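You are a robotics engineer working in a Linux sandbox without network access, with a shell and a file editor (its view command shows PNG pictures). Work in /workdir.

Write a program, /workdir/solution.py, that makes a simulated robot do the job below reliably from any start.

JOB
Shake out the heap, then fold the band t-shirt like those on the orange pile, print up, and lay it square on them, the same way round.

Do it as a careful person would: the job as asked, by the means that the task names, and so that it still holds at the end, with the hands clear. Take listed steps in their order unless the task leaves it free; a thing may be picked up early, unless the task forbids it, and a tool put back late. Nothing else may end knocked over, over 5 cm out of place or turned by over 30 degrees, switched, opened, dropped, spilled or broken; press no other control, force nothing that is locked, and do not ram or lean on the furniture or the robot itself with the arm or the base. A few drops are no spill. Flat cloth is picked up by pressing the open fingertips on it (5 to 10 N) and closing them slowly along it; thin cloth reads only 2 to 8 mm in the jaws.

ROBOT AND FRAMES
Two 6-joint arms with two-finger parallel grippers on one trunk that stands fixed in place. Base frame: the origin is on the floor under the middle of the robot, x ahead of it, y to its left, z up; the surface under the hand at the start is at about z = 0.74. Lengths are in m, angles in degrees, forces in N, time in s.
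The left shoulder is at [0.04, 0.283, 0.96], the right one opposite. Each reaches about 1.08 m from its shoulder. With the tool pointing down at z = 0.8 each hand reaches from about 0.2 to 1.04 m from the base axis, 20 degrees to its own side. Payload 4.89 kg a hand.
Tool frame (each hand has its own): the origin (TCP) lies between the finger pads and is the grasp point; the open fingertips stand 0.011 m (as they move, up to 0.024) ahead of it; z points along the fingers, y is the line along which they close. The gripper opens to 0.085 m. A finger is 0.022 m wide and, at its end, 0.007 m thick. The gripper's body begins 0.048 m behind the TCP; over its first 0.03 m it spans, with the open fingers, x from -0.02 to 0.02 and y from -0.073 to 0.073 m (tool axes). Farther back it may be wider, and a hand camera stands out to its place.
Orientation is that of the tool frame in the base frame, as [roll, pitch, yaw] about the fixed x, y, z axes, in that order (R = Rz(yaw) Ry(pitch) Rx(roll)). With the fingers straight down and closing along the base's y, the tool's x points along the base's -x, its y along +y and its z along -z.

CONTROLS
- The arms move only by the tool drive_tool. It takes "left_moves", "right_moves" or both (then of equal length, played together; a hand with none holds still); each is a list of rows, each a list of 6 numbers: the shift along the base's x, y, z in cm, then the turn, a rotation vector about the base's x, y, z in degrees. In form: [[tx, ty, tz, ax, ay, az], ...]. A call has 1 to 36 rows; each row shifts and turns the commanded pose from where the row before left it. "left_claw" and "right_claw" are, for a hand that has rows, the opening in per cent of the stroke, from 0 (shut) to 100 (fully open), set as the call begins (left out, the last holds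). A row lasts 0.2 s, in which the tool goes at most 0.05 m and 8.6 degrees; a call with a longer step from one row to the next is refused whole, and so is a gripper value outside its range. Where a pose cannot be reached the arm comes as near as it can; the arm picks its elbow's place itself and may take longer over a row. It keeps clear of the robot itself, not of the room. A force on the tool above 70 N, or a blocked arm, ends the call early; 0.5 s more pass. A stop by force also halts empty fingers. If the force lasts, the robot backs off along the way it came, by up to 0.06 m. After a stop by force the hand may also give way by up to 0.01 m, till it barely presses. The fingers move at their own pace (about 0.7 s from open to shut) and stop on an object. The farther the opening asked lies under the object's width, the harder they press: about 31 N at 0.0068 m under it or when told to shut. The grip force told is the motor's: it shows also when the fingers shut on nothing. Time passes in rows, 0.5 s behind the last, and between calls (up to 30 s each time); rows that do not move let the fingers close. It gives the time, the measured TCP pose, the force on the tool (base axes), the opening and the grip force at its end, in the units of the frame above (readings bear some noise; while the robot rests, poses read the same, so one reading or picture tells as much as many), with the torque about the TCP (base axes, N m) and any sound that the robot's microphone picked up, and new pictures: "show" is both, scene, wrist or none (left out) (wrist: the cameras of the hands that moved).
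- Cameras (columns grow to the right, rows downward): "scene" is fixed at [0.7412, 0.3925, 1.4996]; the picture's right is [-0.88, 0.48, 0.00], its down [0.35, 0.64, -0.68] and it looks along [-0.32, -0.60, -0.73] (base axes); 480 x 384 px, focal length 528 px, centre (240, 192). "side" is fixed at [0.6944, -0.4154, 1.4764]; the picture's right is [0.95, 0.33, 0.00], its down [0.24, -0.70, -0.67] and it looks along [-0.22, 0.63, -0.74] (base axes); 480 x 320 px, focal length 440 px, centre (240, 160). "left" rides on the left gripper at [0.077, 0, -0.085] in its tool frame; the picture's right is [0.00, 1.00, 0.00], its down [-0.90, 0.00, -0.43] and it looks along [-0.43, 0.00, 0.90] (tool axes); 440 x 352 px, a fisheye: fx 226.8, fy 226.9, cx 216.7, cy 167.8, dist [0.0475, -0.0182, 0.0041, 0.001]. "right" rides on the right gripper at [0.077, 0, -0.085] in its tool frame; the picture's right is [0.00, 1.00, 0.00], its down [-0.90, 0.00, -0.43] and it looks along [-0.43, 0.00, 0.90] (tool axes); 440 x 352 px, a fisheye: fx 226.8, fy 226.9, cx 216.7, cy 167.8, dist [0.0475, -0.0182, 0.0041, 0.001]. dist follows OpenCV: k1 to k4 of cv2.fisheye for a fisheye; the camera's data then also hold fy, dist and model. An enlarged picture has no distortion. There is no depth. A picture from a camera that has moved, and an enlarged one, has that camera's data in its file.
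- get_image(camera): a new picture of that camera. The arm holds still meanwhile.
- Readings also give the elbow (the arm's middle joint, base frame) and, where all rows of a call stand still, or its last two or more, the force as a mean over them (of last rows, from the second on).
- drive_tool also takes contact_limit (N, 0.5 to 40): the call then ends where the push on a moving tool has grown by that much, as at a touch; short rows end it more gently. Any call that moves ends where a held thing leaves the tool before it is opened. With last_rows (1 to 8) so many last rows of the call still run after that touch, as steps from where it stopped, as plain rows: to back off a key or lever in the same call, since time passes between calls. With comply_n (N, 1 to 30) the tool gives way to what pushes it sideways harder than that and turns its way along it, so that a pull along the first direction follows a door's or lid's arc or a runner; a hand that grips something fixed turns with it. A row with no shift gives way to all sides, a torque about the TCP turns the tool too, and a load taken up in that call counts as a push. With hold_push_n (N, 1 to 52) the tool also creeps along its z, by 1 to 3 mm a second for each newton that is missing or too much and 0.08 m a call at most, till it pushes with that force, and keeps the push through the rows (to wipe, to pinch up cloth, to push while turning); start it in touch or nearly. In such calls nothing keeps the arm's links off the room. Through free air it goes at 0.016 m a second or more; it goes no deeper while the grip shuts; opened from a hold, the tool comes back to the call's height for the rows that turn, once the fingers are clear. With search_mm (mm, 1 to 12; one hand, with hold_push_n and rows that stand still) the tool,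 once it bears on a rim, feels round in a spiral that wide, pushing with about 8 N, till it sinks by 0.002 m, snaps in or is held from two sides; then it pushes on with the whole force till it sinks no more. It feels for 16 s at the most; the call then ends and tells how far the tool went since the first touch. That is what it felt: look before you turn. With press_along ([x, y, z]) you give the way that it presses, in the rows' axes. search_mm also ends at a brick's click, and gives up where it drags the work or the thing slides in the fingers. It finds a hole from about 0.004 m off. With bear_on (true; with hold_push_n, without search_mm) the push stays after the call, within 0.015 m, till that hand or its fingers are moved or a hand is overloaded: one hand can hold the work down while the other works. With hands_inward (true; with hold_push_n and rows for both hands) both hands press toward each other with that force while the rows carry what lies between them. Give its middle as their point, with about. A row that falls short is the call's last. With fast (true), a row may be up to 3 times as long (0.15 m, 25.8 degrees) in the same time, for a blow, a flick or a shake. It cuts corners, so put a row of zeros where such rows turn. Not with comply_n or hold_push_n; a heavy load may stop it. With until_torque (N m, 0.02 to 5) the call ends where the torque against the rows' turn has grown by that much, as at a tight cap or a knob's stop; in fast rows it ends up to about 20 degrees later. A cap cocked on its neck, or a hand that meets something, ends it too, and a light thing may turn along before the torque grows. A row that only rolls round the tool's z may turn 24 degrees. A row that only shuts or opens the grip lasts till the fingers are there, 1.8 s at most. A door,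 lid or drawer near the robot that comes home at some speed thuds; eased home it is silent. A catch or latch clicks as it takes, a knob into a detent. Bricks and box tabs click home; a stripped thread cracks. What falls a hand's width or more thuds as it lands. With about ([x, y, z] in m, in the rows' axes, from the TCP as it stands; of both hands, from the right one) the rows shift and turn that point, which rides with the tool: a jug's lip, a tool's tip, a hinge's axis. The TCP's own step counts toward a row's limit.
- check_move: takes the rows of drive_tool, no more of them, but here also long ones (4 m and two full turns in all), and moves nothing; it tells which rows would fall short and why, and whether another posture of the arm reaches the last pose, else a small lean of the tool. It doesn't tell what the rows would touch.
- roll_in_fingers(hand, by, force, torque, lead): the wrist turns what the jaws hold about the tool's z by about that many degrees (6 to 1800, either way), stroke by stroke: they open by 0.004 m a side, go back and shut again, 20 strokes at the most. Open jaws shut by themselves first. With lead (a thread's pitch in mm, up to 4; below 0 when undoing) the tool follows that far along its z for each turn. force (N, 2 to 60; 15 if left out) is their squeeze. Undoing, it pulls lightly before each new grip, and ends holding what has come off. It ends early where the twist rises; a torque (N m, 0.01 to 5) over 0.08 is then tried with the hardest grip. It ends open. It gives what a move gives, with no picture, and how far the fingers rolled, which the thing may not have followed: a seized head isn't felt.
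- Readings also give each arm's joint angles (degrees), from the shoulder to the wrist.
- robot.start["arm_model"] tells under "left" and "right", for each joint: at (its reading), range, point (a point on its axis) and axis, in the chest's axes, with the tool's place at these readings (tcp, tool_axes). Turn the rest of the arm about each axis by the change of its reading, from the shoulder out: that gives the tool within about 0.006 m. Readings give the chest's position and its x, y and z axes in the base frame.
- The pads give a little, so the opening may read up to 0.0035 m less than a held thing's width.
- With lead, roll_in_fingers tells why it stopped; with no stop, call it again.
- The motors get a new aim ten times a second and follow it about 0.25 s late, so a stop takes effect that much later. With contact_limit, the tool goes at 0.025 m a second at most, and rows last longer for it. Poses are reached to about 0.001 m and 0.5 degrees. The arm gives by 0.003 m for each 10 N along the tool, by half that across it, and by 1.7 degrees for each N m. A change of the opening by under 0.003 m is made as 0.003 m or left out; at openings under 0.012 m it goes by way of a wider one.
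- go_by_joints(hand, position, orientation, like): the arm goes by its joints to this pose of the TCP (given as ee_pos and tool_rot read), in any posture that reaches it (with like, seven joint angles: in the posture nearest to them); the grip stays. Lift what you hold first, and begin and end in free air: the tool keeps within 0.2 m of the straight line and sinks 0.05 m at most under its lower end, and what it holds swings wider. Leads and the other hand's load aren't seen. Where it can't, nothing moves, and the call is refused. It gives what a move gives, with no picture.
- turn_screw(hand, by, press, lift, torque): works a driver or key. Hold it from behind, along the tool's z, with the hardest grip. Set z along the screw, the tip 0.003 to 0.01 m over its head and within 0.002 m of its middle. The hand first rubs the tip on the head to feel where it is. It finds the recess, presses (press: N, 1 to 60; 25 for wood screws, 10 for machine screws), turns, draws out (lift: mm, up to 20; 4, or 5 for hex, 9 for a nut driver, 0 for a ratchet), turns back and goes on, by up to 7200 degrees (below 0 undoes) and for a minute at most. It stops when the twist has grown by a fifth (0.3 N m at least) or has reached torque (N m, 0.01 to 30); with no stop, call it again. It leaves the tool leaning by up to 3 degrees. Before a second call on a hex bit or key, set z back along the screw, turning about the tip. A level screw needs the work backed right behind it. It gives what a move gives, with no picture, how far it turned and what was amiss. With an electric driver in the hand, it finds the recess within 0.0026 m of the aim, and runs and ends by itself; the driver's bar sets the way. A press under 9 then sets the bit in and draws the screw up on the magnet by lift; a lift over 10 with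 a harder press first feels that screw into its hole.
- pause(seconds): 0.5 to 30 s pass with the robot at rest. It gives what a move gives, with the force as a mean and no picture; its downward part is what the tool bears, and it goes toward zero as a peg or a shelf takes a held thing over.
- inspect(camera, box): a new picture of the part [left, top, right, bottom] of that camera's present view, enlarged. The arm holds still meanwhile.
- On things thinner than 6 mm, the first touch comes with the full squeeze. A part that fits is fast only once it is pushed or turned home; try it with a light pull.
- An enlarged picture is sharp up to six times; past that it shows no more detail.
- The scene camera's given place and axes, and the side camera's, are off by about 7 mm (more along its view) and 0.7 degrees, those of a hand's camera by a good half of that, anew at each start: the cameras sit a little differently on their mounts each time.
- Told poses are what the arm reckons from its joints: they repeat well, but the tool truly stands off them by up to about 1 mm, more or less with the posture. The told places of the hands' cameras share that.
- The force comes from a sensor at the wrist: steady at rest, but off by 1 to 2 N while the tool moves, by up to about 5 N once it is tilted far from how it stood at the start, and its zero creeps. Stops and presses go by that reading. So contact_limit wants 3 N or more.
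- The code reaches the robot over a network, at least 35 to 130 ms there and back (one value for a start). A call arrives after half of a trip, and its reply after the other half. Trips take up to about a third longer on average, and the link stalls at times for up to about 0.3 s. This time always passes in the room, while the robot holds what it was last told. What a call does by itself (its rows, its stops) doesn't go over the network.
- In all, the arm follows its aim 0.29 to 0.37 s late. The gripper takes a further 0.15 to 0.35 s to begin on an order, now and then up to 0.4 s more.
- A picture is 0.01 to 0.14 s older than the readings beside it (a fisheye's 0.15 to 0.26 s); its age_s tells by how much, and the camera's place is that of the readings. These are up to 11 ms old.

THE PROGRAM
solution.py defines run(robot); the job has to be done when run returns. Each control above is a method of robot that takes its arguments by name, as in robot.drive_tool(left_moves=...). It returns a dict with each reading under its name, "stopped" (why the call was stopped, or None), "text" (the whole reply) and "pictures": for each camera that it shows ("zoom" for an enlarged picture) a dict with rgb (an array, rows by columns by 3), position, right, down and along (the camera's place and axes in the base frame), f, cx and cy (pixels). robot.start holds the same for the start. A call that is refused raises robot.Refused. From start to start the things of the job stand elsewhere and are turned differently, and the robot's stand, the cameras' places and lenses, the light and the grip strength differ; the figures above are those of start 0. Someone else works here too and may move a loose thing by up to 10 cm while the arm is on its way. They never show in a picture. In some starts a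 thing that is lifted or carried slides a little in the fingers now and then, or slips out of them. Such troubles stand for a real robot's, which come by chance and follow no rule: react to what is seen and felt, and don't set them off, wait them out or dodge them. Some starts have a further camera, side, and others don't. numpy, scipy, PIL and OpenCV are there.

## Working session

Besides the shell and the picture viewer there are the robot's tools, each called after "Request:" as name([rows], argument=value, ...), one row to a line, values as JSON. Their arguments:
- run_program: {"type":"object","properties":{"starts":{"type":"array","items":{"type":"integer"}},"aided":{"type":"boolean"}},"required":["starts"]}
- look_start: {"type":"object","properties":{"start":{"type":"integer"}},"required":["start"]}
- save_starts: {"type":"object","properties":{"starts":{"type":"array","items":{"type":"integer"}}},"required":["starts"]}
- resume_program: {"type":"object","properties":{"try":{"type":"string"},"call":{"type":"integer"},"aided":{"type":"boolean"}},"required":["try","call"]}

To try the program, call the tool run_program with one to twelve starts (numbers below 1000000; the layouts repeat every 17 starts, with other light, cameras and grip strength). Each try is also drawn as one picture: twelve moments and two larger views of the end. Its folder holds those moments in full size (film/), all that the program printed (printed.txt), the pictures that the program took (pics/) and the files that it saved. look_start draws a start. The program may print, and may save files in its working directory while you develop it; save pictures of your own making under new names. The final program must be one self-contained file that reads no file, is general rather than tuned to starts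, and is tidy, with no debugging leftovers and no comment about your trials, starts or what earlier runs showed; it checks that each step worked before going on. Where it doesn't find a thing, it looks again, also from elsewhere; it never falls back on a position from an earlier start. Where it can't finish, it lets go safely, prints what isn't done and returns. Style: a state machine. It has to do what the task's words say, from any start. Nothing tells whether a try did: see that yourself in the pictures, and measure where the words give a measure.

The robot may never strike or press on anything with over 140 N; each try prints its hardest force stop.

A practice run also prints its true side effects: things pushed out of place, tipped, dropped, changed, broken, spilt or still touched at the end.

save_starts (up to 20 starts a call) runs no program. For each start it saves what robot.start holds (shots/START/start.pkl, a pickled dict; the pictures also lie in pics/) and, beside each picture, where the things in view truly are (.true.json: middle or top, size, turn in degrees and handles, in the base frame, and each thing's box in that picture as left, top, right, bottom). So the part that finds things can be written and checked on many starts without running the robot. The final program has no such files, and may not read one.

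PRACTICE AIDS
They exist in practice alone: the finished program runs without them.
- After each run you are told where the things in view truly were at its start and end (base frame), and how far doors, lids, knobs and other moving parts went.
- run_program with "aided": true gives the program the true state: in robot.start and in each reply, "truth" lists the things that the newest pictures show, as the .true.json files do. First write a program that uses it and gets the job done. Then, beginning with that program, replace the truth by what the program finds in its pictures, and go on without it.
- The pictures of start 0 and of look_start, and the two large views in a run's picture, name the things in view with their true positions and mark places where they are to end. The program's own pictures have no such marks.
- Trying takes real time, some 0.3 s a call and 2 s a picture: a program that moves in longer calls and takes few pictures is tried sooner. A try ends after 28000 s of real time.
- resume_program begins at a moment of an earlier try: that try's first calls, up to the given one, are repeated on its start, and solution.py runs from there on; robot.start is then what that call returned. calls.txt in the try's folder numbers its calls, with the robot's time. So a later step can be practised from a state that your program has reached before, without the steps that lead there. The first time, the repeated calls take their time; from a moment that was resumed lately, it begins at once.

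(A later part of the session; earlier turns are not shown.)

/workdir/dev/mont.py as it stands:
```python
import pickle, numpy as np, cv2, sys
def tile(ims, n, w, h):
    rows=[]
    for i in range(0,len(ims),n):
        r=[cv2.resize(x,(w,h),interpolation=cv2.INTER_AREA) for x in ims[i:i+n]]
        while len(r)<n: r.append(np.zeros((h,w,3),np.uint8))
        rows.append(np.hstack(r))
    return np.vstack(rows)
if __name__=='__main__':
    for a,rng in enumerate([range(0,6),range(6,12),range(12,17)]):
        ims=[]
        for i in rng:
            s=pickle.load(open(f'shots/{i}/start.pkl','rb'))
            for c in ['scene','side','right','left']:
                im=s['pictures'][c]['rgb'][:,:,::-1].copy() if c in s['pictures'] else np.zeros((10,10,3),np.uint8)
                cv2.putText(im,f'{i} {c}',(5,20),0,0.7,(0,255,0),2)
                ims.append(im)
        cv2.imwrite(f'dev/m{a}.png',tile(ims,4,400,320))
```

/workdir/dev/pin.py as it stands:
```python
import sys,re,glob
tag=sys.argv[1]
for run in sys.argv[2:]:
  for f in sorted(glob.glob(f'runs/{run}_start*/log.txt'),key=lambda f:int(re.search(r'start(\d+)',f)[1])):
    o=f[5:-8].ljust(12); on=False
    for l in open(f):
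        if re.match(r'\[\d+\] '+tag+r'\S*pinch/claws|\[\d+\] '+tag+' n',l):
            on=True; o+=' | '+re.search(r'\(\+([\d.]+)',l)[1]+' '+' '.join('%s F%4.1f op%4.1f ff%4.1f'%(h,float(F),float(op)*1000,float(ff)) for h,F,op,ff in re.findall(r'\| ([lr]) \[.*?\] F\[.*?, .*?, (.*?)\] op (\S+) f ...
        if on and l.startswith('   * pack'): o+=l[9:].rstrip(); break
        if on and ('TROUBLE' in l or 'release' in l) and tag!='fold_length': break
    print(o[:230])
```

Request:
run_program(starts=[102,103,104,105,107,108,109,113,114,115,116,118], aided=true)

```text
start 102: the program ran to its end; ended at 352 s after 146 calls; force stops 0; side effects: none; picture: runs/021_start102/film.png
truly, at the start (base frame, m): band t-shirt middle [0.707, -0.049, 0.784], its own corners (two of the hem, then the upper outer ends) [[0.708, 0.046, 0.744], [0.725, -0.061, 0.742], [0.587, 0.044, 0.752], [0.773, 0.014, 0.741]], the middle of its top edge [0.665, -0.156, 0.744], 12% lying open
truly, at the end (base frame, m): band t-shirt middle [0.759, 0.134, 0.759], its own corners (two of the hem, then the upper outer ends) [[0.778, 0.426, 0.742], [0.852, 0.285, 0.764], [0.798, -0.157, 0.757], [0.525, 0.207, 0.742]], the middle of its top edge [0.744, -0.096, 0.742], 35% lying open
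Not done: the shirt is not folded and laid on the pile.

start 103: the program ran to its end; ended at 361 s after 146 calls; force stops 0; side effects: none; picture: runs/021_start103/film.png
truly, at the start (base frame, m): band t-shirt middle [0.528, -0.536, 0.784], its own corners (two of the hem, then the upper outer ends) [[0.612, -0.494, 0.744], [0.525, -0.557, 0.742], [0.555, -0.387, 0.752], [0.614, -0.566, 0.741]], the middle of its top edge [0.413, -0.547, 0.744], 12% lying open
truly, at the end (base frame, m): band t-shirt middle [0.691, -0.418, 0.751], its own corners (two of the hem, then the upper outer ends) [[0.607, -0.316, 0.749], [0.826, -0.051, 0.749], [0.517, -0.205, 0.741], [0.64, -0.781, 0.741]], the middle of its top edge [0.504, -0.563, 0.742], 50% lying open
Not done: the shirt is not folded and laid on the pile.

start 104: the program ran to its end; ended at 404 s after 163 calls; force stops 0; side effects: none; picture: runs/021_start104/film.png
truly, at the start (base frame, m): band t-shirt middle [0.713, -0.058, 0.784], its own corners (two of the hem, then the upper outer ends) [[0.668, 0.024, 0.744], [0.735, -0.06, 0.742], [0.563, -0.037, 0.752], [0.74, 0.029, 0.741]], the middle of its top edge [0.729, -0.172, 0.744], 12% lying open; folded band t-shirt middle [0.479, 0.516, 0.769], turned -89.0 degrees
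truly, at the end (base frame, m): band t-shirt middle [0.798, 0.014, 0.753], its own corners (two of the hem, then the upper outer ends) [[0.787, 0.391, 0.789], [0.811, -0.016, 0.751], [0.949, -0.338, 0.763], [0.563, 0.153, 0.741]], the middle of its top edge [0.685, -0.189, 0.742], 47% lying open
Not done: the shirt is not folded and laid on the pile.

start 105: the program ran to its end; ended at 420 s after 190 calls; force stops 0; side effects: none; picture: runs/021_start105/film.png
truly, at the start (base frame, m): band t-shirt middle [0.765, -0.018, 0.784], its own corners (two of the hem, then the upper outer ends) [[0.722, 0.066, 0.744], [0.787, -0.021, 0.742], [0.616, 0.009, 0.752], [0.795, 0.068, 0.741]], the middle of its top edge [0.777, -0.132, 0.744], 12% lying open; folded band t-shirt middle [0.548, 0.495, 0.769], turned -77.0 degrees; folded band t-shirt middle [0.56, 0.507, 0.749], turned -80.0 degrees
truly, at the end (base frame, m): band t-shirt middle [0.787, -0.14, 0.749], its own corners (two of the hem, then the upper outer ends) [[0.822, -0.346, 0.767], [0.655, -0.352, 0.747], [0.472, -0.03, 0.743], [0.777, -0.04, 0.747]], the middle of its top edge [0.811, 0.146, 0.742], 54% lying open
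fold_length: the cloth is not in the fingers
fold_side: the shirt is not shaped as expected
fold_side: the shirt is not shaped as expected
fold_side: the shirt is not shaped as expected
fold_side: the shirt is not shaped as expected
fold_side: the shirt is not shaped as expected
fold_side: the shirt is not shaped as expected
fold_side: the shirt is not shaped as expected
fold_side: the shirt is not shaped as expected
fold_side: the shirt is not shaped as expected
fold_side: the shirt is not shaped as expected
Not done: the shirt is not folded and laid on the pile.

start 107: the program ran to its end; ended at 375 s after 149 calls; force stops 0; side effects: none; picture: runs/021_start107/film.png
truly, at the start (base frame, m): band t-shirt middle [0.719, -0.175, 0.784], its own corners (two of the hem, then the upper outer ends) [[0.701, -0.082, 0.744], [0.739, -0.183, 0.742], [0.583, -0.107, 0.752], [0.771, -0.1, 0.741]], the middle of its top edge [0.698, -0.288, 0.744], 12% lying open; folded band t-shirt middle [0.49, 0.363, 0.769], turned -98.0 degrees; folded band t-shirt middle [0.506, 0.363, 0.749], turned -101.0 degrees
truly, at the end (base frame, m): band t-shirt middle [0.858, -0.166, 0.763], its own corners (two of the hem, then the upper outer ends) [[0.822, 0.133, 0.742], [0.866, 0.123, 0.741], [0.921, -0.382, 0.793], [0.897, -0.306, 0.768]], the middle of its top edge [0.799, -0.328, 0.75], 30% lying open
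Not done: the shirt is not folded and laid on the pile.

start 108: the program ran to its end; ended at 473 s after 193 calls; force stops 0; side effects: none; picture: runs/021_start108/film.png
truly, at the start (base frame, m): band t-shirt middle [0.741, -0.156, 0.784], its own corners (two of the hem, then the upper outer ends) [[0.745, -0.061, 0.744], [0.758, -0.169, 0.742], [0.624, -0.059, 0.752], [0.809, -0.096, 0.741]], the middle of its top edge [0.694, -0.261, 0.744], 12% lying open
truly, at the end (base frame, m): band t-shirt middle [0.558, 0.554, 0.791], its own corners (two of the hem, then the upper outer ends) [[0.71, 0.626, 0.787], [0.702, 0.526, 0.79], [0.597, 0.566, 0.784], [0.576, 0.524, 0.79]], the middle of its top edge [0.739, 0.6, 0.781], 28% lying open
fold_length: the cloth is not in the fingers
Done: the shirt lies folded on the pile.

start 109: the program ran to its end; ended at 557 s after 227 calls; force stops 0; side effects: none; picture: runs/021_start109/film.png
truly, at the start (base frame, m): band t-shirt middle [0.706, 0.147, 0.784], its own corners (two of the hem, then the upper outer ends) [[0.686, 0.239, 0.744], [0.727, 0.139, 0.742], [0.568, 0.21, 0.752], [0.757, 0.223, 0.741]], the middle of its top edge [0.689, 0.033, 0.744], 12% lying open
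truly, at the end (base frame, m): band t-shirt middle [0.47, 0.705, 0.792], its own corners (two of the hem, then the upper outer ends) [[0.597, 0.688, 0.793], [0.605, 0.609, 0.789], [0.516, 0.744, 0.784], [0.492, 0.657, 0.79]], the middle of its top edge [0.637, 0.643, 0.781], 27% lying open
check: the shirt does not lie square on the pile
Done: the shirt lies folded on the pile.

start 113: the program ran to its end; ended at 433 s after 184 calls; force stops 0; side effects: none; picture: runs/021_start113/film.png
truly, at the start (base frame, m): band t-shirt middle [0.778, 0.04, 0.784], its own corners (two of the hem, then the upper outer ends) [[0.752, 0.13, 0.744], [0.799, 0.033, 0.742], [0.636, 0.092, 0.752], [0.823, 0.119, 0.741]], the middle of its top edge [0.77, -0.075, 0.744], 12% lying open; folded band t-shirt middle [0.568, 0.542, 0.769], turned -103.0 degrees; folded band t-shirt middle [0.583, 0.546, 0.749], turned -105.0 degrees
truly, at the end (base frame, m): band t-shirt middle [0.547, 0.535, 0.79], its own corners (two of the hem, then the upper outer ends) [[0.66, 0.548, 0.785], [0.648, 0.5, 0.788], [0.565, 0.539, 0.785], [0.621, 0.484, 0.796]], the middle of its top edge [0.739, 0.459, 0.781], 30% lying open
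Done: the shirt lies folded on the pile.

start 114: the program ran to its end; ended at 395 s after 163 calls; force stops 0; side effects: none; picture: runs/021_start114/film.png
truly, at the start (base frame, m): band t-shirt middle [0.727, 0.117, 0.784], its own corners (two of the hem, then the upper outer ends) [[0.735, 0.211, 0.744], [0.744, 0.103, 0.742], [0.614, 0.219, 0.752], [0.798, 0.174, 0.741]], the middle of its top edge [0.676, 0.014, 0.744], 12% lying open
truly, at the end (base frame, m): band t-shirt middle [0.435, 0.675, 0.792], its own corners (two of the hem, then the upper outer ends) [[0.584, 0.699, 0.783], [0.572, 0.642, 0.79], [0.485, 0.709, 0.787], [0.454, 0.645, 0.793]], the middle of its top edge [0.612, 0.671, 0.781], 27% lying open
Done: the shirt lies folded on the pile.

start 115: the program ran to its end; ended at 305 s after 128 calls; force stops 0; side effects: none; picture: runs/021_start115/film.png
truly, at the start (base frame, m): band t-shirt middle [0.681, 0.043, 0.784], its own corners (two of the hem, then the upper outer ends) [[0.677, 0.137, 0.744], [0.7, 0.032, 0.742], [0.556, 0.129, 0.752], [0.744, 0.109, 0.741]], the middle of its top edge [0.644, -0.066, 0.744], 12% lying open
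truly, at the end (base frame, m): band t-shirt middle [0.449, 0.728, 0.792], its own corners (two of the hem, then the upper outer ends) [[0.578, 0.763, 0.786], [0.55, 0.731, 0.79], [0.474, 0.755, 0.795], [0.499, 0.674, 0.795]], the middle of its top edge [0.636, 0.731, 0.781], 27% lying open
Done: the shirt lies folded on the pile.

start 116: the program ran to its end; ended at 503 s after 213 calls; force stops 0; side effects: none; picture: runs/021_start116/film.png
truly, at the start (base frame, m): band t-shirt middle [0.68, -0.201, 0.784], its own corners (two of the hem, then the upper outer ends) [[0.644, -0.114, 0.744], [0.701, -0.206, 0.742], [0.533, -0.163, 0.752], [0.717, -0.118, 0.741]], the middle of its top edge [0.683, -0.316, 0.744], 12% lying open; folded band t-shirt middle [0.528, 0.4, 0.769], turned -73.0 degrees; folded band t-shirt middle [0.539, 0.409, 0.749], turned -75.0 degrees
truly, at the end (base frame, m): band t-shirt middle [0.832, -0.063, 0.759], its own corners (two of the hem, then the upper outer ends) [[0.712, -0.129, 0.742], [0.951, -0.406, 0.745], [0.878, -0.298, 0.742], [0.811, 0.328, 0.759]], the middle of its top edge [0.766, -0.008, 0.765], 26% lying open
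check: the shirt does not lie square on the pile
Not done: the shirt is not folded and laid on the pile.

start 118: the program ran to its end; ended at 434 s after 176 calls; force stops 0; side effects: none; picture: runs/021_start118/film.png
truly, at the start (base frame, m): band t-shirt middle [0.825, -0.162, 0.784], its own corners (two of the hem, then the upper outer ends) [[0.836, -0.068, 0.744], [0.841, -0.177, 0.742], [0.716, -0.057, 0.752], [0.898, -0.108, 0.741]], the middle of its top edge [0.771, -0.264, 0.744], 12% lying open; folded band t-shirt middle [0.674, 0.418, 0.769], turned -78.0 degrees
truly, at the end (base frame, m): band t-shirt middle [0.838, -0.072, 0.747], its own corners (two of the hem, then the upper outer ends) [[0.805, -0.422, 0.742], [0.939, -0.385, 0.742], [0.819, 0.044, 0.749], [0.492, 0.05, 0.743]], the middle of its top edge [0.829, 0.234, 0.742], 66% lying open
Not done: the shirt is not folded and laid on the pile.
```

```bash
cd /workdir; for d in runs/021_*; do echo $d; grep -h -E "\* (layout|pack|assess|flat|diag|TROUBLE|REJECT|laid|skew)|^layout" $d/log.txt | cut -c1-110 | awk '!/TROUBLE fold_side/ || c++<1' | uniq | head -40; done | cut -c1-120
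```

```text
runs/021_start102
layout 0 {'MOST_ROUNDS': 7, 'REJ': ['strip']}
   * diag 1 0.005 True 135.0 [-0.549  0.244]
   * assess 90.9 0.686 0.495 0.709 False
   * flat 0.0062 93.5 [0.314 0.376]
   * assess 90.5 0.676 0.265 0.932 False
   * REJECT strip
   * diag 1 0.008 True -148.0 [-0.188  0.341]
   * diag 1 0.0098 False -10.5 [ 0.051 -0.219]
   * diag 1 0.0089 True -153.0 [-0.195  0.38 ]
   * diag 1 0.0109 False -16.5 [ 0.056 -0.12 ]
   * diag 1 0.0116 False 167.5 [-0.287  0.476]
   * diag 1 0.0108 False -158.0 [-0.189  0.337]
runs/021_start103
layout 1 {'MOST_ROUNDS': 7, 'REJ': ['strip']}
   * diag 1 0.0052 False 115.0 [-0.576  0.284]
   * assess 70.0 0.686 0.516 0.718 False
   * flat 0.0043 72.0 [0.288 0.383]
   * assess 68.0 0.678 0.291 0.906 False
   * REJECT strip
   * diag 1 0.0117 False 97.0 [-0.46   0.207]
   * diag 1 0.0087 True -176.0 [-0.19   0.392]
   * diag 1 0.0106 False -45.5 [ 0.059 -0.06 ]
   * diag 1 0.0084 True -177.5 [-0.193  0.389]
   * diag 1 0.0112 False -35.5 [ 0.057 -0.213]
   * diag 1 0.0084 True -176.0 [-0.185  0.387]
runs/021_start104
layout 2 {'MOST_ROUNDS': 7, 'REJ': ['pack']}
   * diag 1 0.004 True 138.5 [-0.56   0.271]
   * assess 91.1 0.681 0.492 0.736 False
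   * flat 0.0065 91.0 [0.32  0.367]
   * assess 90.9 0.674 0.262 0.938 False
   * assess -90.0 0.369 0.288 0.911 True
   * pack -92.4 0.363 0.282 0.912 [ 0.17  -0.003]
   * REJECT pack
   * diag 1 0.0116 False 178.0 [-0.238  0.351]
   * diag 1 0.0131 False 139.5 [-0.471  0.371]
   * diag 1 0.0093 True -155.0 [-0.21   0.384]
   * diag 1 0.0114 False 165.5 [-0.282  0.407]
   * diag 1 0.0102 False 128.0 [-0.428  0.23 ]
   * diag 1 0.0102 False -160.5 [-0.247  0.424]
runs/021_start105
layout 3 {'MOST_ROUNDS': 7, 'REJ': ['laid']}
   * diag 1 0.0036 True 137.0 [-0.564  0.265]
   * assess 92.4 0.678 0.495 0.711 False
   * flat 0.0066 96.5 [0.29  0.364]
   * assess 91.1 0.669 0.281 0.911 False
   * TROUBLE fold_length the cloth is not in the fingers
   * assess 91.4 0.669 0.286 0.891 False
   * assess -80.9 0.393 0.309 0.879 True
   * pack -81.0 0.384 0.304 0.879 [0.191 0.014]
   * diag 1 0.0099 False 167.0 [-0.241  0.331]
   * diag 1 0.0118 False 1.5 [-0.006 -0.112]
   * diag 1 0.0046 False 147.5 [-0.544  0.317]
   * assess -50.2 0.646 0.484 0.614 True
   * flat 0.0147 95.5 [0.301 0.355]
   * assess 119.9 0.521 0.505 0.711 False
   * flat 0.0123 99.0 [0.303 0.237]
   * TROUBLE fold_side the shirt is not shaped as expected
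   * assess 120.6 0.519 0.506 0.71 False
   * flat 0.0123 98.5 [0.303 0.24 ]
   * assess 120.5 0.52 0.507 0.709 False
   * flat 0.0122 98.5 [0.306 0.241]
   * assess 120.5 0.521 0.506 0.708 False
   * flat 0.0122 98.5 [0.304 0.239]
   * assess 120.7 0.52 0.506 0.709 False
   * flat 0.0122 98.5 [0.306 0.24 ]
   * assess 120.8 0.519 0.506 0.711 False
   * flat 0.0122 99.0 [0.301 0.242]
   * assess 121.0 0.521 0.506 0.708 False
   * flat 0.012 99.0 [0.303 0.239]
   * assess 120.5 0.521 0.506 0.708 False
   * flat 0.0123 98.5 [0.306 0.241]
   * assess 120.5 0.521 0.506 0.709 False
   * flat 0.0121 98.5 [0.306 0.239]
   * assess 120.5 0.521 0.506 0.709 False
   * flat 0.0121 98.5 [0.307 0.238]
runs/021_start107
layout 5 {'MOST_ROUNDS': 7, 'REJ': ['strip']}
   * diag 1 0.0043 True 137.0 [-0.563  0.257]
   * assess 91.6 0.672 0.485 0.711 False
   * flat 0.0071 96.0 [0.301 0.366]
   * assess 92.2 0.663 0.278 0.911 False
   * REJECT strip
   * diag 1 0.0113 False -23.5 [ 0.074 -0.071]
   * diag 1 0.0125 False 145.5 [-0.475  0.552]
   * diag 1 0.0111 True -22.5 [ 0.048 -0.046]
   * diag 1 0.0116 False 179.0 [-0.249  0.392]
   * diag 1 0.0128 True -175.0 [-0.277  0.519]
   * diag 1 0.0115 False 5.5 [-0.058 -0.076]
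runs/021_start108
layout 6 {'MOST_ROUNDS': 7, 'REJ': ['pack']}
   * diag 1 0.0041 True 136.5 [-0.575  0.28 ]
   * assess 92.9 0.671 0.509 0.741 False
   * flat 0.0074 96.5 [0.273 0.387]
   * assess 90.9 0.676 0.274 0.928 False
   * TROUBLE fold_length the cloth is not in the fingers
   * assess -90.0 0.363 0.297 0.915 True
   * pack -89.9 0.358 0.292 0.906 [ 0.161 -0.007]
   * REJECT pack
   * diag 1 0.0092 False 177.0 [-0.251  0.413]
   * diag 1 0.0103 False 122.5 [-0.551  0.277]
   * diag 1 0.0076 False 149.0 [-0.554  0.323]
   * assess -87.6 0.679 0.498 0.766 True
   * flat 0.0076 89.5 [0.306 0.364]
   * assess 90.8 0.681 0.485 0.745 False
   * flat 0.006 91.5 [0.309 0.356]
   * assess 90.0 0.681 0.279 0.903 False
   * assess -90.0 0.36 0.291 0.91 True
   * pack -88.6 0.352 0.289 0.902 [0.15  0.023]
   * pack -88.5 0.348 0.285 0.905 [0.153 0.021]
   * laid over [0.019 0.014] label [-0.032  0.026] 11.3
   * skew 0.012 0.27
   * laid over [-0.006  0.009] label [-0.011  0.019] 9.0
runs/021_start109
layout 7 {'MOST_ROUNDS': 7, 'REJ': ['laid']}
   * diag 1 0.0038 True 147.0 [-0.553  0.298]
   * assess 91.9 0.672 0.507 0.726 False
   * flat 0.0074 95.5 [0.293 0.378]
   * assess 92.3 0.663 0.271 0.926 False
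   * assess -87.5 0.364 0.291 0.917 True
   * pack -89.1 0.358 0.285 0.914 [ 0.168 -0.007]
   * pack -88.6 0.359 0.285 0.922 [ 0.171 -0.007]
   * laid over [0.018 0.014] label [-0.013 -0.012] 1.3
   * skew -0.013 0.267
   * REJECT laid
   * TROUBLE check the shirt does not lie square on the pile
   * assess 127.1 0.237 0.213 0.55 False
   * flat 0.022 -95.0 [-0.103 -0.246]
   * diag 1 0.0111 False 9.0 [-0.032 -0.108]
   * diag 1 0.0084 True -163.5 [-0.209  0.395]
   * diag 1 0.0036 False 137.5 [-0.566  0.298]
   * assess 91.3 0.681 0.513 0.71 False
   * flat 0.0091 97.5 [0.285 0.395]
   * assess 91.5 0.665 0.264 0.923 False
   * assess -90.0 0.36 0.279 0.91 True
   * pack -91.1 0.351 0.276 0.909 [ 0.16  -0.018]
   * pack -91.5 0.354 0.279 0.904 [ 0.165 -0.02 ]
   * laid over [0.013 0.007] label [-0.015 -0.025] 0.0
   * skew -0.013 0.258
   * laid over [-0.003  0.005] label [ 0.004 -0.019] 1.2
runs/021_start113
layout 11 {'MOST_ROUNDS': 7, 'REJ': ['strip']}
   * diag 1 0.0037 True 138.0 [-0.564  0.267]
   * assess 92.0 0.689 0.503 0.703 False
   * flat 0.0064 95.0 [0.297 0.372]
   * assess 91.6 0.675 0.277 0.915 False
   * REJECT strip
   * diag 1 0.0133 False -22.5 [ 0.091 -0.076]
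   * diag 1 0.0115 False -172.0 [-0.205  0.405]
   * diag 1 0.0033 False 142.0 [-0.556  0.262]
   * assess -87.2 0.672 0.49 0.719 True
   * flat 0.0064 94.5 [0.306 0.346]
   * assess 90.8 0.69 0.497 0.756 False
   * flat 0.0038 91.0 [0.308 0.358]
   * assess 90.0 0.684 0.267 0.915 False
   * assess -83.9 0.324 0.292 0.818 True
   * pack -87.4 0.317 0.286 0.823 [ 0.151 -0.038]
   * pack -86.7 0.315 0.28 0.824 [ 0.158 -0.046]
   * laid over [0.028 0.022] label [ 0.009 -0.019] -8.9
   * skew -0.015 0.277
   * laid over [0.021 0.012] label [ 0.029 -0.018] -5.1
runs/021_start114
layout 12 {'MOST_ROUNDS': 7, 'REJ': ['pack']}
   * diag 1 0.0029 True 142.0 [-0.556  0.283]
   * assess 90.0 0.672 0.51 0.743 False
   * flat 0.0071 92.5 [0.297 0.38 ]
   * assess 90.9 0.661 0.265 0.942 False
   * assess -88.7 0.372 0.278 0.904 True
   * pack -89.4 0.366 0.274 0.897 [ 0.168 -0.016]
   * REJECT pack
   * diag 1 0.0111 False -23.5 [ 0.08  -0.065]
   * diag 1 0.0075 False 151.5 [-0.553  0.357]
   * assess -86.6 0.675 0.508 0.742 True
   * flat 0.0075 92.5 [0.302 0.381]
   * assess 91.1 0.681 0.492 0.747 False
   * flat 0.0048 92.5 [0.3   0.363]
   * assess 92.0 0.683 0.267 0.918 False
   * assess -90.0 0.348 0.279 0.915 True
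   * pack -90.7 0.339 0.276 0.911 [0.143 0.004]
   * pack -90.0 0.342 0.279 0.921 [0.149 0.004]
   * laid over [0.015 0.01 ] label [-0.016 -0.003] 5.3
   * skew -0.006 0.267
   * laid over [-0.006  0.003] label [-0.     0.003] 2.7
runs/021_start115
layout 13 {'MOST_ROUNDS': 7, 'REJ': ['flip']}
   * diag 1 0.0042 True 136.5 [-0.543  0.256]
   * assess 91.7 0.69 0.504 0.71 False
   * flat 0.0067 96.5 [0.294 0.367]
   * REJECT flip
   * assess -86.7 0.69 0.514 0.772 True
   * flat 0.0032 91.5 [0.297 0.358]
   * assess 90.0 0.693 0.525 0.76 False
   * flat 0.0044 90.0 [0.312 0.37 ]
   * assess 91.7 0.693 0.262 0.901 False
   * assess -93.8 0.374 0.279 0.888 True
   * pack -95.2 0.366 0.275 0.887 [ 0.17  -0.011]
   * pack -95.9 0.356 0.272 0.877 [ 0.173 -0.009]
   * laid over [0.021 0.004] label [-0.008 -0.009] 7.8
   * skew -0.017 0.241
   * laid over [0.021 0.006] label [-0.002  0.005] 10.8
   * skew -0.003 0.241
   * laid over [0.005 0.005] label [0.011 0.008] 7.4
runs/021_start116
layout 14 {'MOST_ROUNDS': 7, 'REJ': ['laid']}
   * diag 1 0.0039 True 138.0 [-0.567  0.26 ]
   * assess 92.1 0.693 0.506 0.716 False
   * flat 0.0057 93.5 [0.29  0.367]
   * assess 92.3 0.684 0.277 0.924 False
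   * assess -90.0 0.378 0.309 0.929 True
   * pack -88.5 0.372 0.303 0.927 [ 0.174 -0.004]
   * pack -88.2 0.366 0.303 0.928 [ 0.176 -0.006]
   * laid over [0.012 0.018] label [ 0.012 -0.003] 3.4
   * skew -0.0 0.291
   * REJECT laid
   * TROUBLE check the shirt does not lie square on the pile
   * assess -98.5 0.355 0.257 0.809 True
   * pack -101.1 0.347 0.252 0.814 [0.143 0.037]
   * diag 1 0.0114 False -14.0 [ 0.04  -0.197]
   * diag 1 0.0103 False -165.5 [-0.215  0.363]
   * diag 1 0.0122 False -16.0 [-0.006  0.013]
   * diag 1 0.0109 False 65.0 [-0.452 -0.17 ]
   * diag 1 0.0097 False -172.0 [-0.255  0.463]
   * diag 1 0.0097 False 163.5 [-0.303  0.42 ]
runs/021_start118
layout 16 {'MOST_ROUNDS': 7, 'REJ': ['pack']}
   * diag 1 0.0062 True 143.5 [-0.561  0.27 ]
   * assess 97.7 0.672 0.504 0.728 False
   * flat 0.0067 100.5 [0.292 0.366]
   * assess 98.0 0.661 0.287 0.906 False
   * assess -83.9 0.322 0.315 0.781 True
   * pack -87.4 0.317 0.308 0.781 [ 0.146 -0.011]
   * diag 1 0.0137 False -4.0 [-0.026 -0.148]
   * diag 1 0.0126 False -18.0 [ 0.09  -0.088]
   * diag 1 0.0111 False -12.0 [-0.003 -0.025]
   * diag 1 0.0095 False -156.0 [-0.219  0.411]
   * diag 1 0.0046 False 139.5 [-0.536  0.269]
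   * assess -40.3 0.628 0.48 0.548 True
   * flat 0.0161 101.0 [0.299 0.337]
   * diag 1 0.0044 False 152.0 [-0.536  0.319]
   * assess -82.1 0.65 0.503 0.685 True
   * flat 0.0128 99.5 [0.305 0.345]
```

```bash
cd /workdir; cat dev/d1.py; cat dev/geo.py; python dev/pin.py fold_length 021 | cut -c1-220; grep -E "fold_length" runs/021_start105/log.txt | head -14 | cut -c1-330; grep -E "fold_length" runs/021_start108/log.txt | head -9 | cut -c1-330
```

```text
import sys,re,glob,ast,numpy as np,cv2
from geo import load,ortho
from mont import tile
from lib1 import LAY
run=sys.argv[1]; ims=[]
for k in map(int,sys.argv[2:]):
    L=open(f'../runs/{run}_start{k}/log.txt').read().split('\n'); fs=sorted(glob.glob(f'../runs/{run}_start{k}/pics/*_left.png')); cams=[load(f) for f in fs]; used=set()
    for i,l in enumerate(L):
        if l.startswith('   * diag'):
            j=max(j for j in range(i) if L[j].startswith('[')); p=np.array(ast.literal_eval(re.search(r'\| l (\[.*?\])',L[j])[1])); T=ast.literal_eval(L[j+1][8:])
            n=min((n for n in range(len(cams)) if n not in used and np.linalg.norm(cams[n]['position']-p)<0.13)); used.add(n); c=cams[n]
            X,Y=LAY[k%17][1:]; cx,cy=X+0.22,Y+0.12; im=ortho(c,cx,cy,0.5,0.003,grid=0)
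            for q,name in zip(T['own_corners']+[T['neck']],('h0','h1','c2','c3','n')): cv2.putText(im,name,(int((cy+0.5-q[1])/0.003)-6,int((cx+0.5-q[0])/0.003)+4),0,0.45,(255,255,0),1)
            cv2.putText(im,f'{k} '+' '.join(l.split()[2:5]),(3,14),0,0.5,(0,255,255),1); ims.append(im)
cv2.imwrite('/tmp/a.png',tile(ims,5,334,334))
import json,cv2,numpy as np
def load(f):
    c=json.load(open(f.replace('.png','.json')))
    c={k:(np.array(v) if isinstance(v,list) else v) for k,v in c.items()}; c['rgb']=cv2.imread(f)[:,:,::-1].copy(); return c
def project(c,P):
    d=P-c['position']; x=d@c['right']; y=d@c['down']; z=d@c['along']
    if c.get('model')=='fisheye':
        r=np.hypot(x,y)+1e-9; t=np.arctan2(r,z); k=c['dist']
        td=t*(1+k[0]*t**2+k[1]*t**4+k[2]*t**6+k[3]*t**8)
        return c['cx']+c['f']*td*x/r, c['cy']+c['fy']*td*y/r, t<1.3
    return c['cx']+c['f']*x/z, c['cy']+c['f']*y/z, z>0
def ortho(c,cx,cy,half,res,z=0.745,grid=0.1):
    X,Y=np.meshgrid(np.arange(cx+half,cx-half,-res),np.arange(cy+half,cy-half,-res),indexing='ij')
    u,v,ok=project(c,np.dstack([X,Y,np.full_like(X,z)]))
    im=cv2.remap(c['rgb'],u.astype('f'),v.astype('f'),cv2.INTER_CUBIC); im[~ok]=0
    im=im[:,:,::-1].copy()
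    if grid:
        for g in np.arange(-1.5,1.5,grid):
            for h in np.arange(-1.5,1.5,grid):
                cv2.circle(im,(int((cy+half-h)/res),int((cx+half-g)/res)),1,(0,255,0),-1)
            cv2.putText(im,f'{g:.1f}',(0,int((cx+half-g)/res)),0,0.35,(0,255,0)); cv2.putText(im,f'{g:.1f}',(int((cy+half-g)/res)-10,10),0,0.35,(0,255,0))
    return im
021_start102
021_start103
021_start104 | 5.7 l F 9.1 op 3.5 ff12.0 r F 4.4 op 4.3 ff 5.1 | 1.3 r F 1.4 op14.4 ff 0.0 | 1.5 r F 1.2 op 2.3 ff32.3 | 6.6 l F 1.3 op 2.7 ff 9.6 r F-1.1 op 2.3 ff32.9 -92.4 0.363 0.282 0.912 [ 0.17  -0.003]
021_start105 | 5.8 l F 7.2 op 2.4 ff 4.8 r F 7.4 op 3.5 ff28.9 | 1.4 l F 3.9 op14.0 ff 0.0 | 5.8 l F 3.1 op 2.4 ff 3.0 | 1.5 l F-0.8 op 0.0 ff23.5 r F 1.6 op 3.5 ff28.9 | 5.8 l F 8.8 op 3.5 ff 8.1 r F 7.6 op 3.2 ff28.6 |
021_start107
021_start108 | 5.6 l F 7.1 op 2.3 ff 4.3 r F 8.4 op 3.1 ff33.4 | 1.2 l F 3.6 op14.0 ff 0.1 | 1.8 l F 3.7 op 1.2 ff33.8 | 6.5 l F-1.7 op 0.4 ff34.0 r F 1.8 op 3.1 ff33.7 -89.9 0.358 0.292 0.906 [ 0.161 -0.007]
021_start109 | 5.7 l F 8.5 op 3.9 ff17.1 r F 7.6 op 3.2 ff43.6 | 5.0 l F 1.3 op 3.7 ff14.8 r F 1.6 op 3.2 ff44.3 -89.1 0.358 0.285 0.914 [ 0.168 -0.007]
021_start113 | 5.7 l F 7.2 op 2.0 ff 7.8 r F 5.7 op 2.7 ff24.7 | 1.2 l F 3.1 op14.9 ff 0.0 | 1.9 l F 1.6 op 0.0 ff20.3 | 5.7 l F 8.8 op 5.2 ff 7.5 | 2.2 l F 0.9 op14.4 ff 0.0 | 5.7 l F 1.2 op 6.0 ff 3.4 | 5.3 l F 0.8 op 
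021_start114 | 5.7 l F 9.4 op 4.1 ff15.3 r F 5.8 op 1.7 ff40.1 | 4.9 l F-0.2 op 3.1 ff13.1 r F 2.3 op 1.7 ff39.6 -89.4 0.366 0.274 0.897 [ 0.168 -0.016]
021_start115 | 4.0 l F 9.9 op 3.8 ff38.7 r F 6.3 op 2.4 ff38.8 | 5.0 l F 1.4 op 3.8 ff39.2 r F 1.1 op 2.4 ff38.9 -95.2 0.366 0.275 0.887 [ 0.17  -0.011]
021_start116 | 2.8 l F 6.0 op 4.8 ff29.0 r F 6.7 op 3.1 ff42.8 | 5.7 l F-0.2 op 4.8 ff27.7 r F 0.3 op 3.1 ff43.0 -88.5 0.372 0.303 0.927 [ 0.174 -0.004]
021_start118 | 5.7 l F 5.6 op 2.8 ff 8.6 r F 3.3 op 4.8 ff23.0 | 7.2 l F 0.5 op 2.5 ff 7.6 r F 0.1 op 4.8 ff22.7 -87.4 0.317 0.308 0.781 [ 0.146 -0.011]
[35] fold_length/pinch_end n6 clk 86.5 (+2.1) real 3 | l [0.8144, 0.2085, 0.9635] F[0.5, 0.5, -0.3] op 0.0467 ff 0.1 | r [0.4684, 0.0613, 0.906] F[0.4, 2.0, 0.9] op 0.0473 ff 0.1 
[36] fold_length/pinch_end/pinch n2 clk 87.8 (+1.3) real 4 | l [0.8141, 0.2086, 0.8335] F[0.3, 0.1, 0.1] op 0.0467 ff 0.1 | r [0.5769, 0.193, 0.8358] F[0.1, 1.1, 1.6] op 0.0473 ff 0.1 
[37] fold_length/pinch_end/pinch n4 clk 90.3 (+2.5) real 28 | l [0.8146, 0.2091, 0.766] F[0.1, 1.0, 4.2] op 0.0473 ff 0.3 | r [0.5772, 0.1932, 0.7671] F[0.4, 0.9, 3.6] op 0.0473 ff 0.0 
[38] fold_length/pinch_end/pinch/claws n1 clk 96.1 (+5.8) real 119 | l [0.8152, 0.2084, 0.7681] F[-0.4, -0.8, 7.2] op 0.0024 ff 4.8 | r [0.5774, 0.1941, 0.7689] F[1.3, 1.0, 7.4] op 0.0035 ff 28.9 
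[39] fold_length/pinch_end/pinch n1 clk 97.0 (+0.9) real 22 | l [0.815, 0.2087, 0.7692] F[0.4, -0.2, 3.2] op 0.0019 ff 3.4 
[40] fold_length/pinch_end/pinch/claws n1 clk 98.4 (+1.4) real 28 | l [0.8146, 0.2095, 0.7687] F[0.1, 0.9, 3.9] op 0.014 ff 0.0 
[41] fold_length/pinch_end/pinch/claws n1 clk 104.2 (+5.8) real 110 | l [0.8146, 0.2083, 0.769] F[0.0, -0.1, 3.1] op 0.0024 ff 3.0 
[42] fold_length check_move every row is in reach
[43] fold_length n25 clk 105.7 (+1.5) real 24 STOP stopped in row 4 (left hand): the held thing left the tool; the commanded pose is now the measured one | l [0.8116, 0.2663, 0.8409] F[-0.2, 0.4, -0.8] op 0.0 ff 23.5 J[1.5, 45.6, 0.0, 70.7, 116.4, 89.8, 4.2] | r [0.5744, 0.2513, 0.8433] F[0.3, 0.2, 1.6] op 0.0035 ff 28.9 J[45.3,
   * TROUBLE fold_length the cloth is not in the fingers
[50] fold_length/pinch_end n6 clk 121.7 (+2.3) real 2 | l [0.797, 0.2614, 0.9637] F[0.2, 0.4, 0.3] op 0.0473 ff 0.0 | r [0.4507, 0.1102, 0.9051] F[-0.1, 1.0, 1.5] op 0.0473 ff 0.0 
[51] fold_length/pinch_end/pinch n2 clk 123.8 (+2.1) real 4 | l [0.7975, 0.2615, 0.8349] F[0.3, 0.2, -0.3] op 0.0473 ff 0.0 | r [0.5509, 0.2483, 0.837] F[0.3, 1.1, 1.5] op 0.0473 ff 0.1 
[52] fold_length/pinch_end/pinch n4 clk 125.4 (+1.6) real 13 | l [0.7981, 0.2612, 0.7664] F[-1.0, 0.3, 4.7] op 0.0475 ff 0.4 | r [0.551, 0.2483, 0.7675] F[-0.3, 0.9, 3.2] op 0.0473 ff 0.4 
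[53] fold_length/pinch_end/pinch/claws n1 clk 131.2 (+5.8) real 88 | l [0.7986, 0.2613, 0.7687] F[-0.2, -0.1, 8.8] op 0.0035 ff 8.1 | r [0.5512, 0.2485, 0.7693] F[1.2, 0.4, 7.6] op 0.0032 ff 28.6 
[35] fold_length/pinch_end n6 clk 89.0 (+2.9) real 3 | l [0.8089, 0.1914, 0.9636] F[0.3, 0.5, -0.1] op 0.0472 ff 0.1 | r [0.4768, 0.0675, 0.905] F[0.3, -0.1, 1.0] op 0.0472 ff 0.1 
[36] fold_length/pinch_end/pinch n2 clk 90.8 (+1.8) real 5 | l [0.8089, 0.192, 0.8339] F[0.5, 0.1, -0.5] op 0.0472 ff 0.1 | r [0.5868, 0.196, 0.8377] F[0.6, -0.1, 1.0] op 0.0472 ff 0.2 
[37] fold_length/pinch_end/pinch n4 clk 92.3 (+1.5) real 13 | l [0.8103, 0.1919, 0.7662] F[-0.7, 0.1, 3.3] op 0.0472 ff 0.4 | r [0.5875, 0.1985, 0.7678] F[-0.4, -0.3, 4.4] op 0.0476 ff 0.2 
[38] fold_length/pinch_end/pinch/claws n1 clk 97.9 (+5.6) real 115 | l [0.8105, 0.191, 0.7684] F[-0.7, -2.5, 7.1] op 0.0023 ff 4.3 | r [0.5883, 0.1984, 0.7697] F[1.6, -1.0, 8.4] op 0.0031 ff 33.4 
[39] fold_length/pinch_end/pinch n1 clk 98.8 (+0.9) real 17 | l [0.8103, 0.1917, 0.7686] F[0.1, -1.1, 3.0] op 0.002 ff 4.2 
[40] fold_length/pinch_end/pinch/claws n1 clk 100.0 (+1.2) real 23 | l [0.81, 0.1926, 0.7686] F[0.3, 1.2, 3.6] op 0.014 ff 0.1 
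[41] fold_length/pinch_end/pinch/claws n1 clk 101.8 (+1.8) real 40 | l [0.8099, 0.1917, 0.7685] F[-0.7, -1.9, 3.7] op 0.0012 ff 33.8 
[42] fold_length check_move every row is in reach
[43] fold_length n25 clk 108.3 (+6.5) real 141 | l [0.8144, -0.2261, 0.7911] F[-0.9, 1.2, -1.7] op 0.0004 ff 34.0 | r [0.596, -0.2382, 0.7879] F[0.7, 0.3, 1.8] op 0.0031 ff 33.7 
```

```bash
cd /workdir; ls runs/021_start102/pics | head -80; sed -n 1,400p runs/021_start102/log.txt | grep -v "   P " | awk '/REJECT strip/{f=1} f' | cut -c1-260 | head -60
```

```text
000_left.json
000_left.png
000_right.json
000_right.png
000_scene.json
000_scene.png
000_side.json
000_side.png
001_left.json
001_left.png
001_right.json
001_right.png
002_left.json
002_left.png
002_right.json
002_right.png
005_left.json
005_left.png
012_left.json
012_left.png
012_right.json
012_right.png
013_right.json
013_right.png
023_left.json
023_left.png
024_left.json
024_left.png
036_left.json
036_left.png
036_right.json
036_right.png
037_zoom.json
037_zoom.png
038_left.json
038_left.png
038_right.json
038_right.png
045_left.json
045_left.png
045_right.json
045_right.png
046_zoom.json
046_zoom.png
049_left.json
049_left.png
056_left.json
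056_left.png
056_right.json
056_right.png
057_right.json
057_right.png
067_left.json
067_left.png
072_left.json
072_left.png
078_left.json
078_left.png
078_right.json
078_right.png
079_right.json
079_right.png
088_left.json
088_left.png
093_left.json
093_left.png
099_left.json
099_left.png
099_right.json
099_right.png
100_right.json
100_right.png
109_left.json
109_left.png
113_left.json
113_left.png
119_left.json
119_left.png
119_right.json
119_right.png
   * REJECT strip
   * lane [-0.   -0.03] 0.0 90
[35] lift n6 clk 86.7 (+2.0) real 2 | r [0.4507, -0.6215, 1.1436] F[0.3, 0.7, -0.8] op 0.0852 ff 0.1 
[36] lift/pinch n9 clk 89.3 (+2.6) real 5 | l [0.5258, -0.294, 0.8327] F[0.0, 0.8, -1.3] op 0.0468 ff 0.0 
      T {'centre': [0.628, 0.009, 0.748], 'corners': [[0.487, 0.298, 0.75], [0.499, -0.332, 0.751], [0.751, -0.332, 0.744], [0.726, 0.316, 0.748]], 'top_z': 0.777, 'own_corners': [[0.642, -0.347, 0.748], [0.524, -0.332, 0.755], [0.674, 0.186, 0.769], [0.576, 0
   * changed 0.0
[37] lift/pinch n4 clk 90.8 (+1.5) real 13 | l [0.5269, -0.2948, 0.7652] F[-1.8, 1.0, 4.0] op 0.0471 ff 0.4 
[38] lift/pinch/claws n1 clk 94.9 (+4.1) real 77 | l [0.5281, -0.2949, 0.7682] F[1.3, 0.0, 7.2] op 0.0048 ff 44.7 
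[39] lift n10 clk 97.7 (+2.8) real 64 | l [0.574, -0.0524, 1.5738] F[-0.2, -0.2, -3.1] op 0.0048 ff 44.6 
[40] lift n12 clk 100.8 (+3.1) real 58 | l [0.5739, -0.0527, 1.5737] F[-0.4, 1.2, -2.3] op 0.0048 ff 44.8 
[41] lift n11 clk 104.6 (+3.8) real 66 | l [0.7633, 0.5334, 1.1734] F[-0.7, 0.8, -1.4] op 0.0048 ff 45.0 | r [0.598, -0.0411, 1.1454] F[-0.3, 0.1, -0.7] op 0.0852 ff 0.1 
      T {'centre': [0.714, 0.408, 0.84], 'corners': [[0.544, 0.278, 0.757], [0.769, 0.138, 0.766], [0.8, 0.533, 1.074], [0.735, 0.563, 1.088]], 'top_z': 1.175, 'own_corners': [[0.82, 0.425, 0.808], [0.773, 0.504, 1.17], [0.711, 0.407, 0.741], [0.769, 0.138, 0.
[42] take_tail/pinch n4 clk 107.0 (+2.4) real 36 | r [0.7697, 0.1621, 0.8355] F[-0.1, 0.2, -0.4] op 0.0471 ff 0.0 
      T {'centre': [0.714, 0.407, 0.84], 'corners': [[0.544, 0.278, 0.757], [0.769, 0.138, 0.766], [0.8, 0.532, 1.074], [0.734, 0.563, 1.088]], 'top_z': 1.175, 'own_corners': [[0.82, 0.425, 0.808], [0.772, 0.503, 1.17], [0.711, 0.407, 0.741], [0.769, 0.138, 0.
   * changed 0.0
[43] take_tail/pinch n4 clk 108.5 (+1.5) real 21 | r [0.7708, 0.1625, 0.7653] F[-0.2, -0.1, 2.4] op 0.0477 ff 0.1 
[44] take_tail/pinch/claws n1 clk 110.4 (+1.9) real 28 | r [0.7713, 0.1627, 0.7681] F[-1.8, -0.4, 6.8] op 0.0039 ff 39.5 
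   * spread [0.02 0.12]
[45] take_tail n10 clk 113.1 (+2.7) real 46 | l [0.5162, 0.3854, 1.3037] F[-0.5, -0.1, -0.7] op 0.0048 ff 44.9 | r [0.5544, -0.2137, 1.3025] F[-0.4, 1.2, -0.9] op 0.0039 ff 39.2 
[46] take_tail/tauten n3 clk 116.0 (+2.9) real 39 STOP stopped in row 2 (left hand): the force on the tool changed by as much as was asked; the commanded pose now lies on the  | l [0.513, 0.4312, 1.3033] F[0.1, -1.6, -1.5] op 0.0048 ff 44.8 J[-18.8, -3.5, 0.0,
[47] take_tail n11 clk 119.0 (+3.0) real 52 | l [0.7763, 0.3713, 0.8437] F[-0.1, 0.0, -0.1] op 0.0048 ff 45.0 | r [0.8631, -0.1834, 0.8028] F[0.0, 0.3, -0.4] op 0.0039 ff 39.2 
[48] take_tail/release/claws n1 clk 120.5 (+1.5) real 20 | l [0.7766, 0.371, 0.8438] F[-0.2, 0.8, 0.2] op 0.0471 ff 0.1 
[49] find_shoulder n7 clk 122.6 (+2.1) real 30 | l [0.6402, 0.128, 1.1936] F[0.8, 0.8, -0.3] op 0.0852 ff 0.0 
      T {'centre': [0.748, 0.124, 0.751], 'corners': [[0.473, 0.265, 0.749], [0.67, -0.157, 0.743], [0.886, -0.182, 0.748], [0.772, 0.427, 0.774]], 'top_z': 0.818, 'own_corners': [[0.603, 0.218, 0.749], [0.765, 0.358, 0.817], [0.492, 0.237, 0.741], [0.872, -0.
   * diag 1 0.008 True -148.0 [-0.188  0.341]
[50] find_shoulder/release/claws n1 clk 124.2 (+1.6) real 17 | r [0.863, -0.1834, 0.8029] F[-0.2, 0.1, -0.8] op 0.0465 ff 0.0 
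[51] find_shoulder n2 clk 125.3 (+1.1) real 4 | r [0.8635, -0.1835, 0.9525] F[-0.2, 0.2, -0.9] op 0.0465 ff 0.2 
   * lane [-0.   -0.03] 0.0 90
[52] lift n6 clk 127.3 (+2.0) real 2 | r [0.4502, -0.622, 1.1435] F[-0.1, 0.2, -0.4] op 0.0465 ff 0.0 
[53] lift/pinch n4 clk 129.0 (+1.7) real 3 | l [0.5029, 0.176, 0.8344] F[0.1, 0.1, 0.2] op 0.0471 ff 0.1 
      T {'centre': [0.748, 0.123, 0.751], 'corners': [[0.473, 0.265, 0.749], [0.67, -0.157, 0.743], [0.875, -0.212, 0.77], [0.772, 0.427, 0.774]], 'top_z': 0.818, 'own_corners': [[0.603, 0.218, 0.749], [0.765, 0.358, 0.817], [0.492, 0.237, 0.741], [0.869, -0.2
   * changed 0.0
[54] lift/pinch n4 clk 130.5 (+1.5) real 10 | l [0.5034, 0.1757, 0.7639] F[-0.1, 0.8, 2.6] op 0.0477 ff 0.4 
[55] lift/pinch/claws n1 clk 133.4 (+2.9) real 40 | l [0.5037, 0.1753, 0.7662] F[0.3, -0.5, 11.4] op 0.0036 ff 44.6 
[56] lift n10 clk 136.1 (+2.7) real 53 | l [0.5727, -0.053, 1.5726] F[-0.1, 0.5, -1.6] op 0.0036 ff 44.2 
[57] lift n12 clk 139.2 (+3.1) real 45 | l [0.573, -0.0526, 1.5727] F[0.1, 0.6, -2.3] op 0.0036 ff 44.6 
[58] lift n11 clk 143.0 (+3.8) real 60 | l [0.7615, 0.5313, 1.1734] F[-0.5, 0.2, -0.3] op 0.0036 ff 44.8 | r [0.5971, -0.0423, 1.1449] F[-0.7, -0.1, -0.4] op 0.0852 ff 0.0 
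      T {'centre': [0.725, 0.376, 0.855], 'corners': [[0.599, 0.071, 0.745], [0.641, 0.081, 0.751], [0.786, 0.59, 1.098], [0.773, 0.596, 1.095]], 'top_z': 1.167, 'own_corners': [[0.607, 0.06, 0.744], [0.725, 0.412, 0.741], [0.765, 0.589, 1.119], [0.673, 0.167,
[59] take_tail/pinch n4 clk 144.8 (+1.8) real 23 | r [0.6115, 0.0873, 0.8329] F[0.1, 0.4, -0.1] op 0.0471 ff 0.0 
      T {'centre': [0.725, 0.376, 0.855], 'corners': [[0.599, 0.071, 0.745], [0.641, 0.081, 0.751], [0.786, 0.59, 1.098], [0.688, 0.542, 0.951]], 'top_z': 1.167, 'own_corners': [[0.607, 0.06, 0.744], [0.725, 0.412, 0.741], [0.765, 0.589, 1.119], [0.673, 0.167,
   * changed 0.0
[60] take_tail/pinch n4 clk 146.3 (+1.5) real 21 | r [0.6133, 0.088, 0.7644] F[-0.7, -0.2, 2.1] op 0.0477 ff 0.2 
[61] take_tail/pinch/claws n1 clk 148.6 (+2.3) real 33 | r [0.613, 0.0889, 0.7668] F[-2.3, -0.8, 8.4] op 0.0033 ff 44.5 
   * spread [0.02 0.12]
[62] take_tail n9 clk 152.0 (+3.4) real 52 | l [0.5126, 0.4221, 1.3022] F[-0.6, -0.8, 0.4] op 0.0036 ff 44.6 | r [0.5587, -0.2487, 1.3026] F[0.2, 0.7, -1.6] op 0.0033 ff 44.7 
[63] take_tail/tauten n2 clk 154.7 (+2.7) real 37 STOP stopped in row 2 (left hand): the force on the tool changed by as much as was asked; the commanded pose now lies on the  | l [0.5105, 0.4646, 1.3025] F[-0.1, -1.6, -0.6] op 0.0036 ff 44.9 J[-22.8, -3.3, 0.
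[64] take_tail n11 clk 158.5 (+3.8) real 72 | l [0.7743, 0.4047, 0.8437] F[-0.3, 1.0, 0.1] op 0.0036 ff 45.1 | r [0.8652, -0.2153, 0.8032] F[-0.3, 0.4, -0.6] op 0.0033 ff 44.6 
[65] take_tail/release/claws n1 clk 160.7 (+2.2) real 28 | l [0.774, 0.4043, 0.8436] F[-0.2, 0.2, 0.5] op 0.0468 ff 0.1 
[66] find_shoulder n7 clk 162.8 (+2.1) real 30 | l [0.64, 0.1279, 1.1936] F[-0.6, 0.1, 0.0] op 0.0852 ff 0.0 
      T {'centre': [0.772, 0.134, 0.759], 'corners': [[0.726, 0.483, 0.747], [0.868, -0.242, 0.783], [0.868, -0.242, 0.783], [0.789, 0.469, 0.741]], 'top_z': 0.8, 'own_corners': [[0.868, -0.242, 0.783], [0.642, 0.036, 0.746], [0.789, 0.469, 0.741], [0.758, 0.1
   * diag 1 0.0098 False -10.5 [ 0.051 -0.219]
[67] find_shoulder/release/claws n1 clk 164.4 (+1.6) real 23 | r [0.8657, -0.215, 0.8033] F[-0.4, 0.0, -0.8] op 0.0471 ff 0.1 
[68] find_shoulder n2 clk 165.5 (+1.1) real 2 | r [0.865, -0.2153, 0.9531] F[-0.2, 0.5, -1.2] op 0.0471 ff 0.0 
   * lane [-0.   -0.03] 0.0 90
[69] lift n6 clk 167.4 (+1.9) real 2 | r [0.4498, -0.622, 1.1432] F[-0.2, 0.0, -0.6] op 0.0471 ff 0.1 
[70] lift/pinch n4 clk 168.9 (+1.5) real 3 | l [0.6728, 0.0464, 0.8335] F[-0.5, 0.4, 0.6] op 0.0471 ff 0.0 
      T {'centre': [0.772, 0.134, 0.758], 'corners': [[0.726, 0.483, 0.747], [0.863, -0.239, 0.747], [0.872, -0.244, 0.742], [0.789, 0.469, 0.741]], 'top_z': 0.8, 'own_corners': [[0.872, -0.244, 0.742], [0.642, 0.036, 0.746], [0.789, 0.469, 0.741], [0.758, 0.1
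   * changed 0.0
[71] lift/pinch n4 clk 170.4 (+1.5) real 10 | l [0.6726, 0.0475, 0.7638] F[-0.5, 0.3, 0.8] op 0.0471 ff 0.1 
[72] lift/pinch/claws n1 clk 176.1 (+5.7) real 95 | l [0.673, 0.0468, 0.7661] F[0.5, 0.1, 6.1] op 0.0036 ff 17.1 
```

```bash
cd /workdir/dev; python d1.py 021 102 103 104; cp /tmp/a.png /tmp/a1.png; python d1.py 021 107 116 118;  cp /tmp/a.png /tmp/a2.png; python d1.py 021 105 108 109 113 114; cp /tmp/a.png /tmp/a3.png
```

```text
(no output)
```

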